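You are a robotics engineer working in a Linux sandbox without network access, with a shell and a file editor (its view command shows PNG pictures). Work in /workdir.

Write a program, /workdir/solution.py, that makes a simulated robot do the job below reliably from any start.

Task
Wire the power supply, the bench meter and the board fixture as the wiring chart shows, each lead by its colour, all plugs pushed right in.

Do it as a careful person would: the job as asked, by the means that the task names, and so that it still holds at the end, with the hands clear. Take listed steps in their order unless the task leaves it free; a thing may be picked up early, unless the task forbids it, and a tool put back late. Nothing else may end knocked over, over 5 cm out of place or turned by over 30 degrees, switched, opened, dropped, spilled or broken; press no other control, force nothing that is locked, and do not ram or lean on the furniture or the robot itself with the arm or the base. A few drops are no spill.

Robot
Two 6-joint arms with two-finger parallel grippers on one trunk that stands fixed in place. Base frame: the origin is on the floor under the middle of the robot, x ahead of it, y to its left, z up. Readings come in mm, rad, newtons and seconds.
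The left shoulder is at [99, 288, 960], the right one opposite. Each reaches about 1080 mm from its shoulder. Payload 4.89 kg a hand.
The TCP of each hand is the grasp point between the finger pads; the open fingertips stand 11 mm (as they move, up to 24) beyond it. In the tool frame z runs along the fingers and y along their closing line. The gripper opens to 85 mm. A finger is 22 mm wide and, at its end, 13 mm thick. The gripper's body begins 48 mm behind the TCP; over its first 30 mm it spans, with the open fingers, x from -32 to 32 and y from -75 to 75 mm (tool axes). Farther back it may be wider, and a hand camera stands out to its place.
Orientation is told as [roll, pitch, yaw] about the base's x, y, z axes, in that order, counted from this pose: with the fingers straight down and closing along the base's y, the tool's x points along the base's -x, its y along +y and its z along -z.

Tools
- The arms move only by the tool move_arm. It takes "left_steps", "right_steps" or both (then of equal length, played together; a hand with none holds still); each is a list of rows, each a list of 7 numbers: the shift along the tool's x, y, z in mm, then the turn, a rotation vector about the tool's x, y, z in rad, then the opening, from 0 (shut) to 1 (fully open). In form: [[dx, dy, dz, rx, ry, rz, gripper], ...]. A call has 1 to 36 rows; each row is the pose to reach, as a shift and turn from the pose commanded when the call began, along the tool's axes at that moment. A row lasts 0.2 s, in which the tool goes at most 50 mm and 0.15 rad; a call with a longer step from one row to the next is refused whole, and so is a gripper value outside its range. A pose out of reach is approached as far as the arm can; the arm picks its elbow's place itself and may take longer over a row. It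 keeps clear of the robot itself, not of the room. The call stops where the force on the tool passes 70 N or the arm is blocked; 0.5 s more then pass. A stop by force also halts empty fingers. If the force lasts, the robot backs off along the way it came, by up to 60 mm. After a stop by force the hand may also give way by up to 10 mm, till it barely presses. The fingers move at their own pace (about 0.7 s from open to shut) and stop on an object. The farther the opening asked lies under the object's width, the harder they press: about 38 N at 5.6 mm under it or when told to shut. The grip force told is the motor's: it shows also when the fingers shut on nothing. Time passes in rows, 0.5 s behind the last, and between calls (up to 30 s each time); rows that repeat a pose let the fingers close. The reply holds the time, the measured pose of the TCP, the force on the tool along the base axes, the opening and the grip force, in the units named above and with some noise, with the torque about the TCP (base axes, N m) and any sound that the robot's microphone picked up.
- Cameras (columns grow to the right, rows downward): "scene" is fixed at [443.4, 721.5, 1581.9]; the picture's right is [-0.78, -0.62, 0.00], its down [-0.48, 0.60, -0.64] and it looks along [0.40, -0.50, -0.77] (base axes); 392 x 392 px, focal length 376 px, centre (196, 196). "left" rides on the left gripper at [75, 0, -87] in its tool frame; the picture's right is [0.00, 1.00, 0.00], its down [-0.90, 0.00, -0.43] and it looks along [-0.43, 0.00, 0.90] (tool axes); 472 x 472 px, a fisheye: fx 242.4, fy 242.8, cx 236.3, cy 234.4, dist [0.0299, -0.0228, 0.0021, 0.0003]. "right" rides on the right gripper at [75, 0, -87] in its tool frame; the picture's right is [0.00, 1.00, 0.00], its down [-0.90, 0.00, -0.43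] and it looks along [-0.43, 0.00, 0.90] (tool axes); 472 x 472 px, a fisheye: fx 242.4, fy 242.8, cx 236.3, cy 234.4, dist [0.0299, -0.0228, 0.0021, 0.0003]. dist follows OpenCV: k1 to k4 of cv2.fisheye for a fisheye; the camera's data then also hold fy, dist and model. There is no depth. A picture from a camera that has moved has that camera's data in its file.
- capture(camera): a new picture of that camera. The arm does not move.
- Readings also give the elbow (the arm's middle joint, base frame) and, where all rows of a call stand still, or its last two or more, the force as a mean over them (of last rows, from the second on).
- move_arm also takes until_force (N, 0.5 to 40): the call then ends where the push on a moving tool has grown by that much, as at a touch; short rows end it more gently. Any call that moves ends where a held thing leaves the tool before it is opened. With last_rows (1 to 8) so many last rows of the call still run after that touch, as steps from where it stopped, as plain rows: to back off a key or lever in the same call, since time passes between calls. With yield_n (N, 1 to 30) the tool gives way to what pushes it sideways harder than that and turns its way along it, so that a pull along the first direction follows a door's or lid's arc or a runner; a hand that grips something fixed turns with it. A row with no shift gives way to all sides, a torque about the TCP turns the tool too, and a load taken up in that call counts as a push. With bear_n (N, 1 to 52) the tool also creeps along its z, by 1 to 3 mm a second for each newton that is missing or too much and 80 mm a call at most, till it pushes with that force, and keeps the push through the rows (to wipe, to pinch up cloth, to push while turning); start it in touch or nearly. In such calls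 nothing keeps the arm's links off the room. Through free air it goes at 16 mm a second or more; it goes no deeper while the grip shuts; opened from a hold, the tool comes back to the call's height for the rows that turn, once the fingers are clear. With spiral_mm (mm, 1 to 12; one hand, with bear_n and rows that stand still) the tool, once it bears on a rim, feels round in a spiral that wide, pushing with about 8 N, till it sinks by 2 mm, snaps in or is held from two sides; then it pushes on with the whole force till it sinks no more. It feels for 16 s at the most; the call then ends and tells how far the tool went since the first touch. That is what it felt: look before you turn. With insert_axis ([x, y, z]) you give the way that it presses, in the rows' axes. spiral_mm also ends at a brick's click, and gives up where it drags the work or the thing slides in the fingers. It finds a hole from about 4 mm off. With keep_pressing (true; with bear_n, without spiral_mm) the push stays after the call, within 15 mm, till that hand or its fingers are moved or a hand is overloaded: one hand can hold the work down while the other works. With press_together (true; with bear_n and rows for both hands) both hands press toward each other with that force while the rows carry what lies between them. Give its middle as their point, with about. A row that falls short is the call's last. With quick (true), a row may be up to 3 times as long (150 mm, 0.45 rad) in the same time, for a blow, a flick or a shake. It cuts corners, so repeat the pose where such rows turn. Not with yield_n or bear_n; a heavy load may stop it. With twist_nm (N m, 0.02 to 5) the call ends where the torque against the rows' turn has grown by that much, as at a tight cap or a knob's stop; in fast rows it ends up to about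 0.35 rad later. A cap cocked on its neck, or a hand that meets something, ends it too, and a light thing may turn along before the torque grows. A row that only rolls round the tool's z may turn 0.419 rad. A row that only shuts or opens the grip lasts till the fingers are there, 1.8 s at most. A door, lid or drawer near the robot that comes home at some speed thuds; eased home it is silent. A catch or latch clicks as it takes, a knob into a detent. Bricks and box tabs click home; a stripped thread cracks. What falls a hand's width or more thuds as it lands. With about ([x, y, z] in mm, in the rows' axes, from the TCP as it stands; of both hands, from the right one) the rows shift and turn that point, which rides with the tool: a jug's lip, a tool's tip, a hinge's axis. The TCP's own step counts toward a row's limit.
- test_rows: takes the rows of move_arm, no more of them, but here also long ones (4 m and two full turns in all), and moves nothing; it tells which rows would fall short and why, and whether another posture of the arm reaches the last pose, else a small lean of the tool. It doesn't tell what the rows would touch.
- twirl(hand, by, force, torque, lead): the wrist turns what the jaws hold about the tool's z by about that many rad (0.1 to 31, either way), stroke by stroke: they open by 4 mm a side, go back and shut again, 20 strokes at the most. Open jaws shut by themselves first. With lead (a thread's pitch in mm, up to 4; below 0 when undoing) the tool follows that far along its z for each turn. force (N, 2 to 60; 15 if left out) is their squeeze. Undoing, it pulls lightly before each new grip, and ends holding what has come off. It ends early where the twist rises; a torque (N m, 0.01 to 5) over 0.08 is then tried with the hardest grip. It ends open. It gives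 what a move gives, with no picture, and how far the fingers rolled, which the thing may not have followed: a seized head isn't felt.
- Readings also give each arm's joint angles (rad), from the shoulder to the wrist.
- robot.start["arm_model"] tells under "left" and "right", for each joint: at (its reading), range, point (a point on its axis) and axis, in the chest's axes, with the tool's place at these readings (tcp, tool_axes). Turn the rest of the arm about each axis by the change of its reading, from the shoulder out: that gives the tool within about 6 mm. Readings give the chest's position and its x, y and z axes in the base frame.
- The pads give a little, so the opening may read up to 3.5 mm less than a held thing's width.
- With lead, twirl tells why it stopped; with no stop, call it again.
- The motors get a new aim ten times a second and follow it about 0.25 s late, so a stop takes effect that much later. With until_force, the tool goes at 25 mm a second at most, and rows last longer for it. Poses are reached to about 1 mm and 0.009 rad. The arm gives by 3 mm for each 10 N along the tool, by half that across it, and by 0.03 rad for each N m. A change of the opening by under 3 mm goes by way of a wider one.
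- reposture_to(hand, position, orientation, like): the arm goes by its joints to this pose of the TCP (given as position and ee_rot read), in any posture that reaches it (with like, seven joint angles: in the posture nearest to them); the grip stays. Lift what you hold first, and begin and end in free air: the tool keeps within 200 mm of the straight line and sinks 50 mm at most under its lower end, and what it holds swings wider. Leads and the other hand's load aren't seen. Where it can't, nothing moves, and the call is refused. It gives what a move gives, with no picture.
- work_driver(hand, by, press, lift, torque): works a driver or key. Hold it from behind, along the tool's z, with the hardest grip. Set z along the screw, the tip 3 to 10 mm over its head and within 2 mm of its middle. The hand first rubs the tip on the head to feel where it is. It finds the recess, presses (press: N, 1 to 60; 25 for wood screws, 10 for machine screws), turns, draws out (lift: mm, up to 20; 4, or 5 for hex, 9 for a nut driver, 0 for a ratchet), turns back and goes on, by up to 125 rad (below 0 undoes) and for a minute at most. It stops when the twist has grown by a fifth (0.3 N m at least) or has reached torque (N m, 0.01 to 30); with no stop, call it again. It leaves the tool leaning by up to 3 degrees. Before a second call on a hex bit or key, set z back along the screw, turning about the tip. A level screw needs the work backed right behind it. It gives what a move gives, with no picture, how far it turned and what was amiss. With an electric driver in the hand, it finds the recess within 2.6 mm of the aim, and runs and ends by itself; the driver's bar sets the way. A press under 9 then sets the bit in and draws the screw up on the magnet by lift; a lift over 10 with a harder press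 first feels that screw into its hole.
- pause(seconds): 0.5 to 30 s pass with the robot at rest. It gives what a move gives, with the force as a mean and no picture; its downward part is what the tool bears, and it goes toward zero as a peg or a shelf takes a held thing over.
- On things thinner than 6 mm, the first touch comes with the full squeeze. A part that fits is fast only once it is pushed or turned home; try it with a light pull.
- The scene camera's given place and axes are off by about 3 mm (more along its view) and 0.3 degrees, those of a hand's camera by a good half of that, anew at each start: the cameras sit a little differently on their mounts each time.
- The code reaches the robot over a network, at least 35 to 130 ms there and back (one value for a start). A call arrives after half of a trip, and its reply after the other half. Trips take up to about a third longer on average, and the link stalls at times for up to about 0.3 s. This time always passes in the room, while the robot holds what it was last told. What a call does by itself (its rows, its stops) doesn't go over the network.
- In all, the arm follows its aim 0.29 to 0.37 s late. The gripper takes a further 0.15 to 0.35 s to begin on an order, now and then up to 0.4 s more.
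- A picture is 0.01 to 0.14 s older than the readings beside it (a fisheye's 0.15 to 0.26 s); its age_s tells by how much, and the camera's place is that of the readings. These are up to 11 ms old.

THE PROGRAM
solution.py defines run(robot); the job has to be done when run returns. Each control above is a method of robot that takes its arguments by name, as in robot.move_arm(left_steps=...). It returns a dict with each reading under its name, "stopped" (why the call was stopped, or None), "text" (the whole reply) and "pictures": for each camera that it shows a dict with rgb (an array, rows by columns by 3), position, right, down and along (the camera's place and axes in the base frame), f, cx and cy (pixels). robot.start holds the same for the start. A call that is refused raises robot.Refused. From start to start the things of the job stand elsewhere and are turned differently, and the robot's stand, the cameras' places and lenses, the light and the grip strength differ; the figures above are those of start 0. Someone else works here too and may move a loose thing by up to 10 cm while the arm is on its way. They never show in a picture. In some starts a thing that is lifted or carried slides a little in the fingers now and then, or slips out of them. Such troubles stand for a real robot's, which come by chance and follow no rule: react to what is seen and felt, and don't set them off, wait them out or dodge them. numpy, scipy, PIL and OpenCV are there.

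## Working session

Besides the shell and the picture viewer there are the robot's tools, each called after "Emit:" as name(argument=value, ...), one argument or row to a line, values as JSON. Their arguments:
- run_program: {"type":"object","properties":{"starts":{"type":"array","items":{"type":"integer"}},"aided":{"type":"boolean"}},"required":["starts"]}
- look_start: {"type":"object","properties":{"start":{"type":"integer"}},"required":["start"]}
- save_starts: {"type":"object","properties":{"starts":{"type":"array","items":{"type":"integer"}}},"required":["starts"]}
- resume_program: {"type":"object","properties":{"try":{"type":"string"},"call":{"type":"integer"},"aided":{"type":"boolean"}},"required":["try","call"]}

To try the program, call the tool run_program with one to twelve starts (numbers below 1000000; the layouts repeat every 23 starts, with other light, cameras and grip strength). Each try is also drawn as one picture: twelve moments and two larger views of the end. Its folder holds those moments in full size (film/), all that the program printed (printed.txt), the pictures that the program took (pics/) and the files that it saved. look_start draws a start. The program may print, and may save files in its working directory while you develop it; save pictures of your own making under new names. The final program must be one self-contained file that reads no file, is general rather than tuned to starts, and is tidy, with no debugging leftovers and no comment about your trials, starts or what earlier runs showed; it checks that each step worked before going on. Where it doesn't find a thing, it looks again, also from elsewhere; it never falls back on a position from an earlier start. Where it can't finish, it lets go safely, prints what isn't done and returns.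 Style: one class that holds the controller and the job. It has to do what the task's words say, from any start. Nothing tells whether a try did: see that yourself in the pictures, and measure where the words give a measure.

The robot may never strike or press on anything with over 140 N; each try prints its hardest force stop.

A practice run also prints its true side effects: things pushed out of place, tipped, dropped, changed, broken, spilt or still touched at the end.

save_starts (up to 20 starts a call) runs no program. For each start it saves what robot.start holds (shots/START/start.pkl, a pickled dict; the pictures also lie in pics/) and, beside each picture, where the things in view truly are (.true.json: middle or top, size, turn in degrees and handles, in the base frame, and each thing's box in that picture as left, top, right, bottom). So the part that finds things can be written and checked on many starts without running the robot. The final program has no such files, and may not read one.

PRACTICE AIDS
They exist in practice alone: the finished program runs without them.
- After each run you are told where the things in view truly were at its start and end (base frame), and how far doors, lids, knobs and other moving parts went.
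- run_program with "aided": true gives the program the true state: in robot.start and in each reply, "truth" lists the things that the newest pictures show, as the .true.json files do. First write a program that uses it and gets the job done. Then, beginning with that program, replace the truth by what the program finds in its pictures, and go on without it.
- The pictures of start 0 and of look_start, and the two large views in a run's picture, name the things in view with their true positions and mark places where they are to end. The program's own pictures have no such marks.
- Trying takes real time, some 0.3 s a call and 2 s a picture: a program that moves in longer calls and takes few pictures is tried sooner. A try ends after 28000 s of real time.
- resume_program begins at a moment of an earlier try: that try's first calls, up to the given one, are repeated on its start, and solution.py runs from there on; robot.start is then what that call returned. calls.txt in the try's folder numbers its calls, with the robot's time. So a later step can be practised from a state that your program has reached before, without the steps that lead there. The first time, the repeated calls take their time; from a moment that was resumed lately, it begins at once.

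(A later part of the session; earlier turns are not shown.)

View /tmp/m2.png

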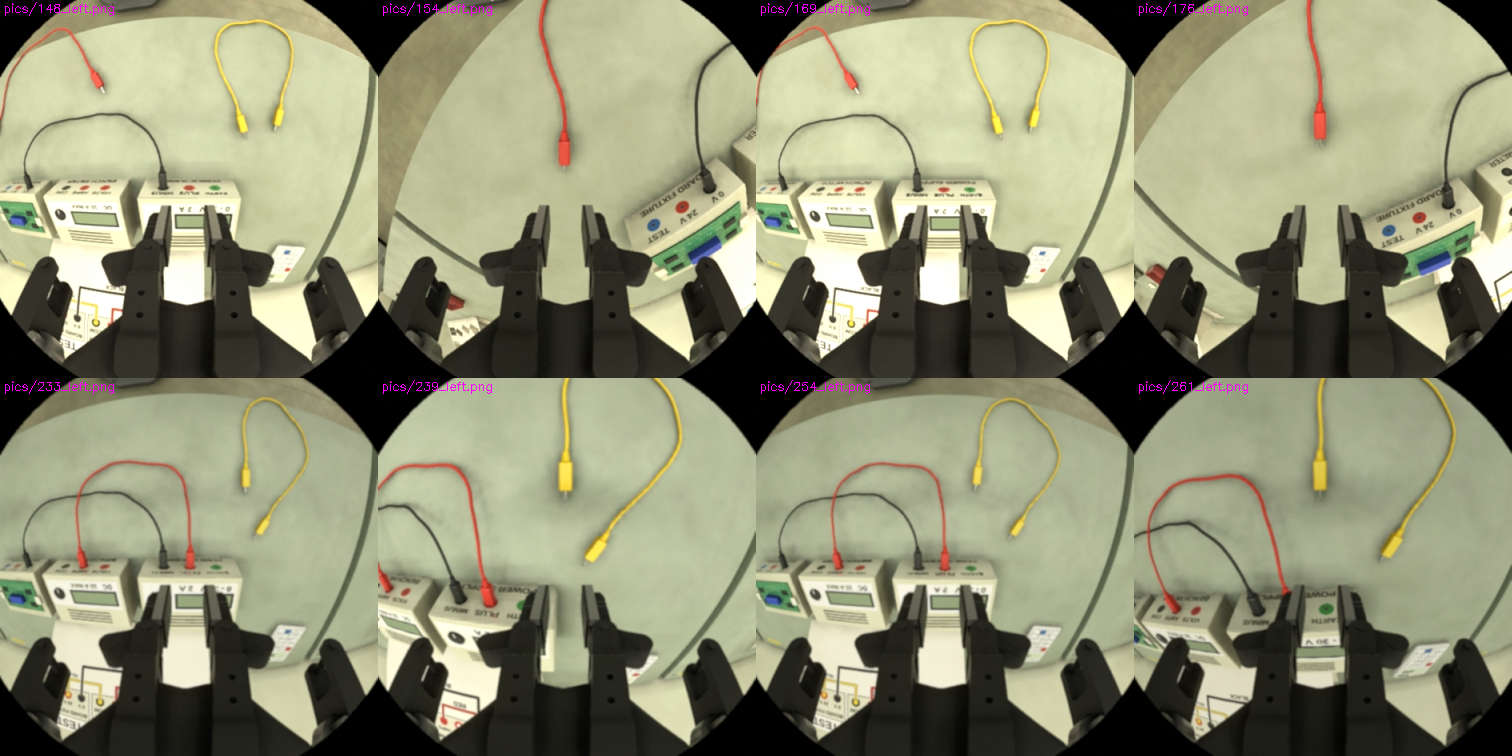

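```bash
cd /workdir; sed -n 130,152p runs/026_start23005/calls.txt; echo ...; sed -n 208,228p runs/026_start23006/calls.txt; grep -n -i -E "start ?[0-9]|trial|debug|earlier run|open\(|np\.load|imwrite|imread" solution.py; grep -n "^class \|^def " solution.py; sed -n 1,60p solution.py
```

```text
130 215.8 s move_arm
131 217.3 s move_arm
132 218.8 s move_arm
133 220.1 s move_arm
134 223.0 s move_arm
135 224.7 s move_arm
136 226.0 s move_arm
137 227.0 s move_arm
138 230.5 s move_arm
139 231.6 s pause
140 231.6 s capture
141 232.9 s pause
142 232.9 s capture
143 237.2 s move_arm
144 240.5 s move_arm
145 241.6 s pause
146 241.6 s capture
147 242.8 s move_arm
148 243.8 s move_arm
149 246.1 s move_arm
150 247.4 s move_arm
151 248.9 s move_arm
152 250.2 s move_arm
...
208 393.3 s move_arm
209 396.8 s move_arm
210 398.4 s move_arm
211 399.7 s move_arm
212 400.9 s move_arm
213 404.4 s move_arm
214 405.6 s pause
215 405.6 s capture
216 407.1 s pause
217 407.2 s capture
218 411.5 s move_arm
219 413.0 s move_arm
220 414.1 s pause
221 414.2 s capture
222 415.7 s move_arm
223 417.1 s move_arm
224 419.5 s move_arm
225 421.1 s move_arm
226 422.8 s move_arm
227 424.2 s move_arm
228 426.8 s move_arm
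81:        trials = best + grid * 0.6 ** level
82:        scores = score(trials)
83:        best = trials[scores.argmax()]
254:        trial = SimpleNamespace(place=v[:3], yaw=v[3])
255:        return (project(view, [socket_place(trial, index) for index in range(3)]) - pixels).ravel()
382:    trials = np.array([(along * np.cos(yaw) - aside * np.sin(yaw), along * np.sin(yaw) + aside * np.cos(yaw), yaw)
386:        poses = trials + [plan.corner[0] + column, plan.corner[1] + row, 0]
51:def ahead(yaw):
55:def leftward(yaw):
59:def wrapped(angle):
63:def distance(a, b):
67:def tool_axes(yaw, lean):
72:def socket_place(panel, index):
76:def climb(score, start, step, levels=6):
89:def make_view(picture, origin, axes):
100:def project(view, points):
108:def rays(view, pixels):
117:def sample(image, pixels):
122:def rectify(view, corner, across, down, shape):
130:def ground_of(image, span):
136:def darkness(rgb, span):
142:def tints(rgb, dark):
155:def without_glare(strength):
163:def find_camera_place(views):
185:def find_panels(view):
222:def in_a_row(panels):
229:def find_disc(view, place, yaw):
247:def fit_panel(view, panel):
261:def read_chart(view, middle, yaw):
304:def case_corners(panel):
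310:def make_plan(view, middle, half_size, panels=()):
332:def plug_outline():
342:def plug_contrast(plan, strength, poses, margin):
358:def plug_likeness(plan, colour, poses):
366:def fit_plug(plan, colour, pose):
378:def find_plugs(plan, colour):
393:def distinct(plugs):
402:def plug_stickout(plan, colour, seat, yaw):
414:def trace_cable(plan, plug):
429:def find_crossings(plan):
447:def clutter_at(plan, colour, place, yaw, gap):
459:class Wirer:
1073:def run(robot):
"""Wires the power supply, the bench meter and the board fixture as the wiring chart shows.

Lengths are in mm and angles in rad; places are in the base frame unless a name says otherwise.
"""
import itertools
from types import SimpleNamespace

import cv2
import numpy as np
from scipy import ndimage
from scipy.optimize import least_squares
from scipy.spatial import KDTree
from scipy.spatial.transform import Rotation

# The robot. The camera's and the pads' places are in the tool frame.
HANDS = ("left", "right")
SIDE = {"left": 1, "right": -1}
FINGERS_DOWN = np.diag([-1.0, 1.0, -1.0])
CAMERA_PLACE = np.array([75.0, 0.0, -87.0])
CAMERA_RADIUS = 35.0
CAMERA_AXES = np.array([[0.0, 1.0, 0.0], [-0.9025, 0.0, -0.4307], [-0.4307, 0.0, 0.9025]])
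OPEN_PAD_CORNER = (9.5, 42.4, 10.2)
FULL_GAP = 85.0
FINGER_REACH = 24.0
FINGER_HALF_WIDTH = 11.0
# By height over the fingertips: half the hand's depth, and how far it stands out on each side of the gap.
HAND_PROFILE = np.array([(0, 11, 13), (30, 12, 15), (45, 15, 28), (55, 20, 28), (72, 20, 36), (80, 34, 40)])

# The instruments, each with the colours of its sockets from left to right.
PANELS = {"power supply": ("green", "red", "black"),
          "bench meter": ("red", "red", "black"),
          "board fixture": ("black", "red", "blue")}
SOCKET_PITCH = 45.0
SOCKET_RADIUS = 9.4
SOCKET_HEIGHT = 40.0
CASE_HALF_WIDTH, CASE_DEPTH, CASE_HEIGHT = 86.0, 115.0, 74.0

# The leads. A plug's place is the middle of its square body, its yaw the way that its pin points.
LEADS = ("red", "black", "yellow")
PLUG_HALF_WIDTH = 6.5
PLUG_HALF_LENGTH = 14.0
PIN_LENGTH = 14.0
BOOT_LENGTH = 12.0
CABLE_LENGTH = 400.0

UP = np.array([0.0, 0.0, 1.0])


# ---------------------------------------------------------------- geometry

def ahead(yaw):
    return np.array([np.cos(yaw), np.sin(yaw), 0.0])


def leftward(yaw):
    return np.array([-np.sin(yaw), np.cos(yaw), 0.0])


def wrapped(angle):
    return (angle + np.pi) % (2 * np.pi) - np.pi
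```

```bash
cd /workdir; cat > /tmp/scans.py <<'E'
import sys,glob,os,cv2,numpy as np
rows=[]
for d in sys.argv[2:]:
    fs=sorted(glob.glob(d+'/pics/*.png'))
    fs=[f for f in fs if 'scene' not in f]
    n=lambda f:int(os.path.basename(f)[:3])
    pairs=[(a,b) for a,b in zip(fs,fs[1:]) if 'left' in a and 'right' in b and 0<n(b)-n(a)<=3 and n(a)>25]
    ims=[]
    for a,b in pairs[:13]:
        A=cv2.imread(a)[:270,:]; B=cv2.imread(b)[:270,:]
        im=cv2.resize(np.hstack([B[:,:330],A[:,60:]]),None,fx=.5,fy=.5,interpolation=cv2.INTER_AREA)
        cv2.putText(im,d[-5:]+' '+str(n(a)),(3,12),0,.4,(255,0,255),1); ims.append(im)
    while len(ims)%4: ims.append(ims[0]*0)
    rows+= [np.hstack(ims[i:i+4]) for i in range(0,len(ims),4)]
cv2.imwrite(sys.argv[1],np.vstack(rows))
E
python3 /tmp/scans.py /tmp/s1.png runs/027_start23014 runs/027_start23019 runs/027_start23020
```

```text
(no output)
```

View /tmp/s1.png

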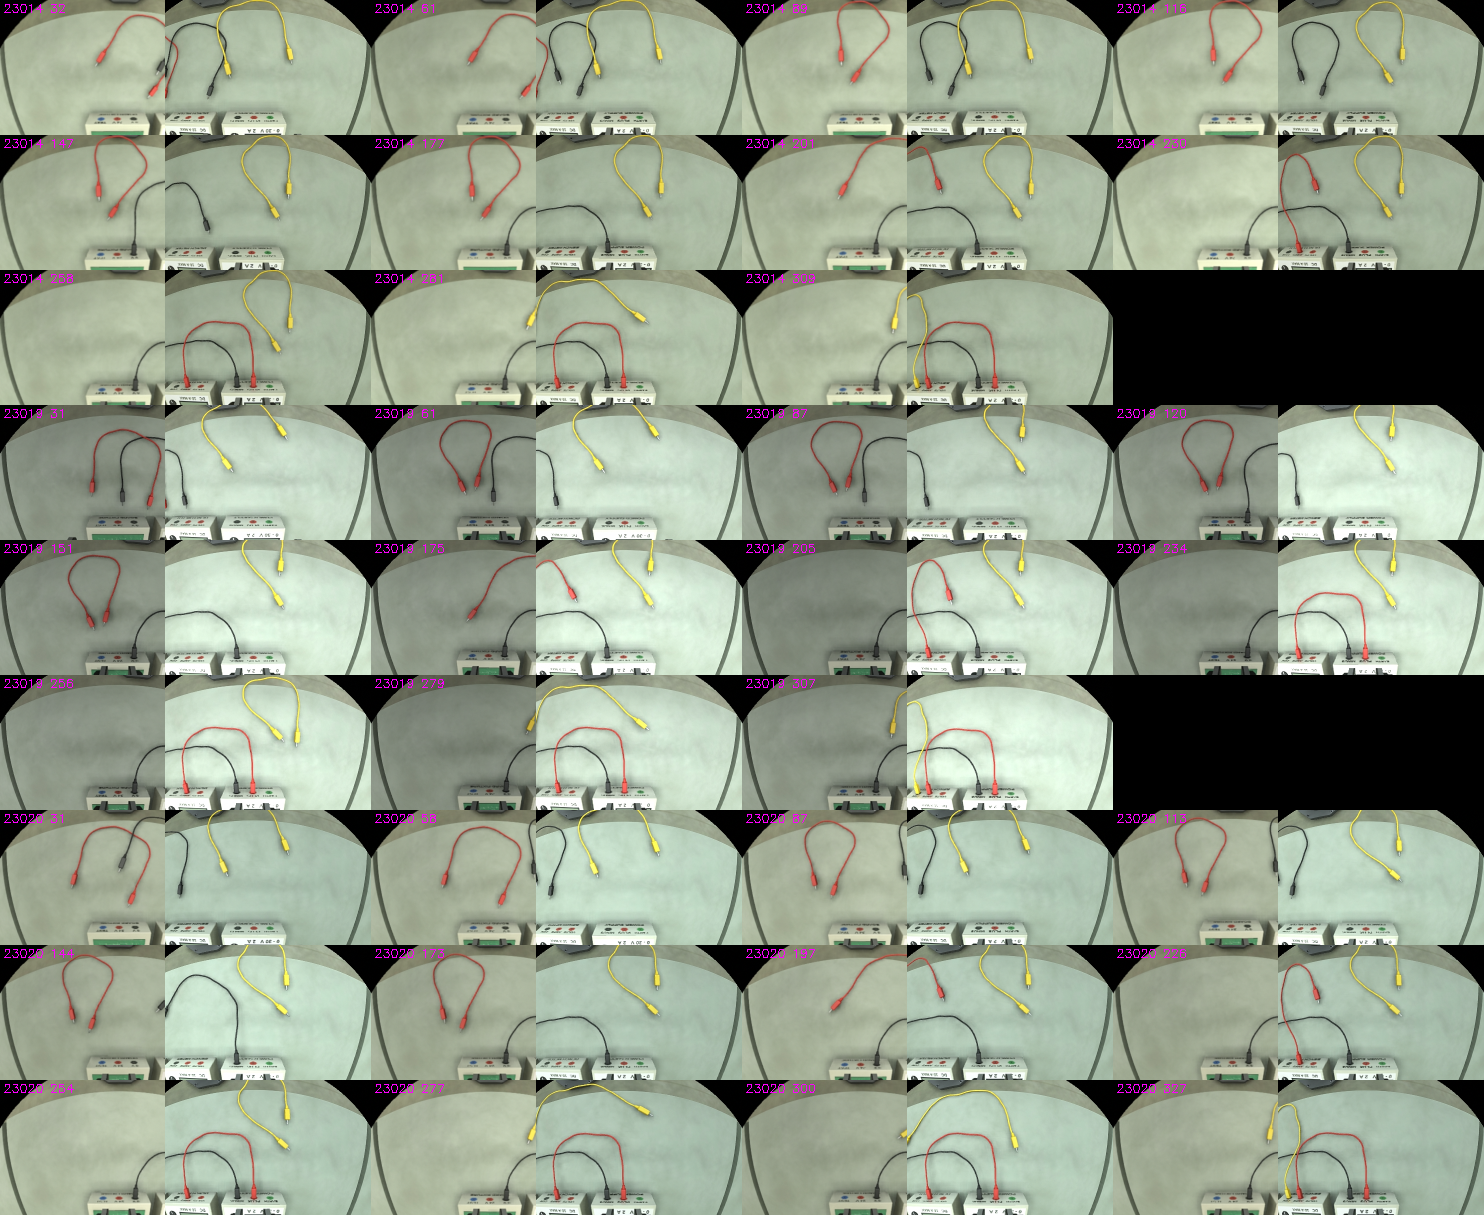

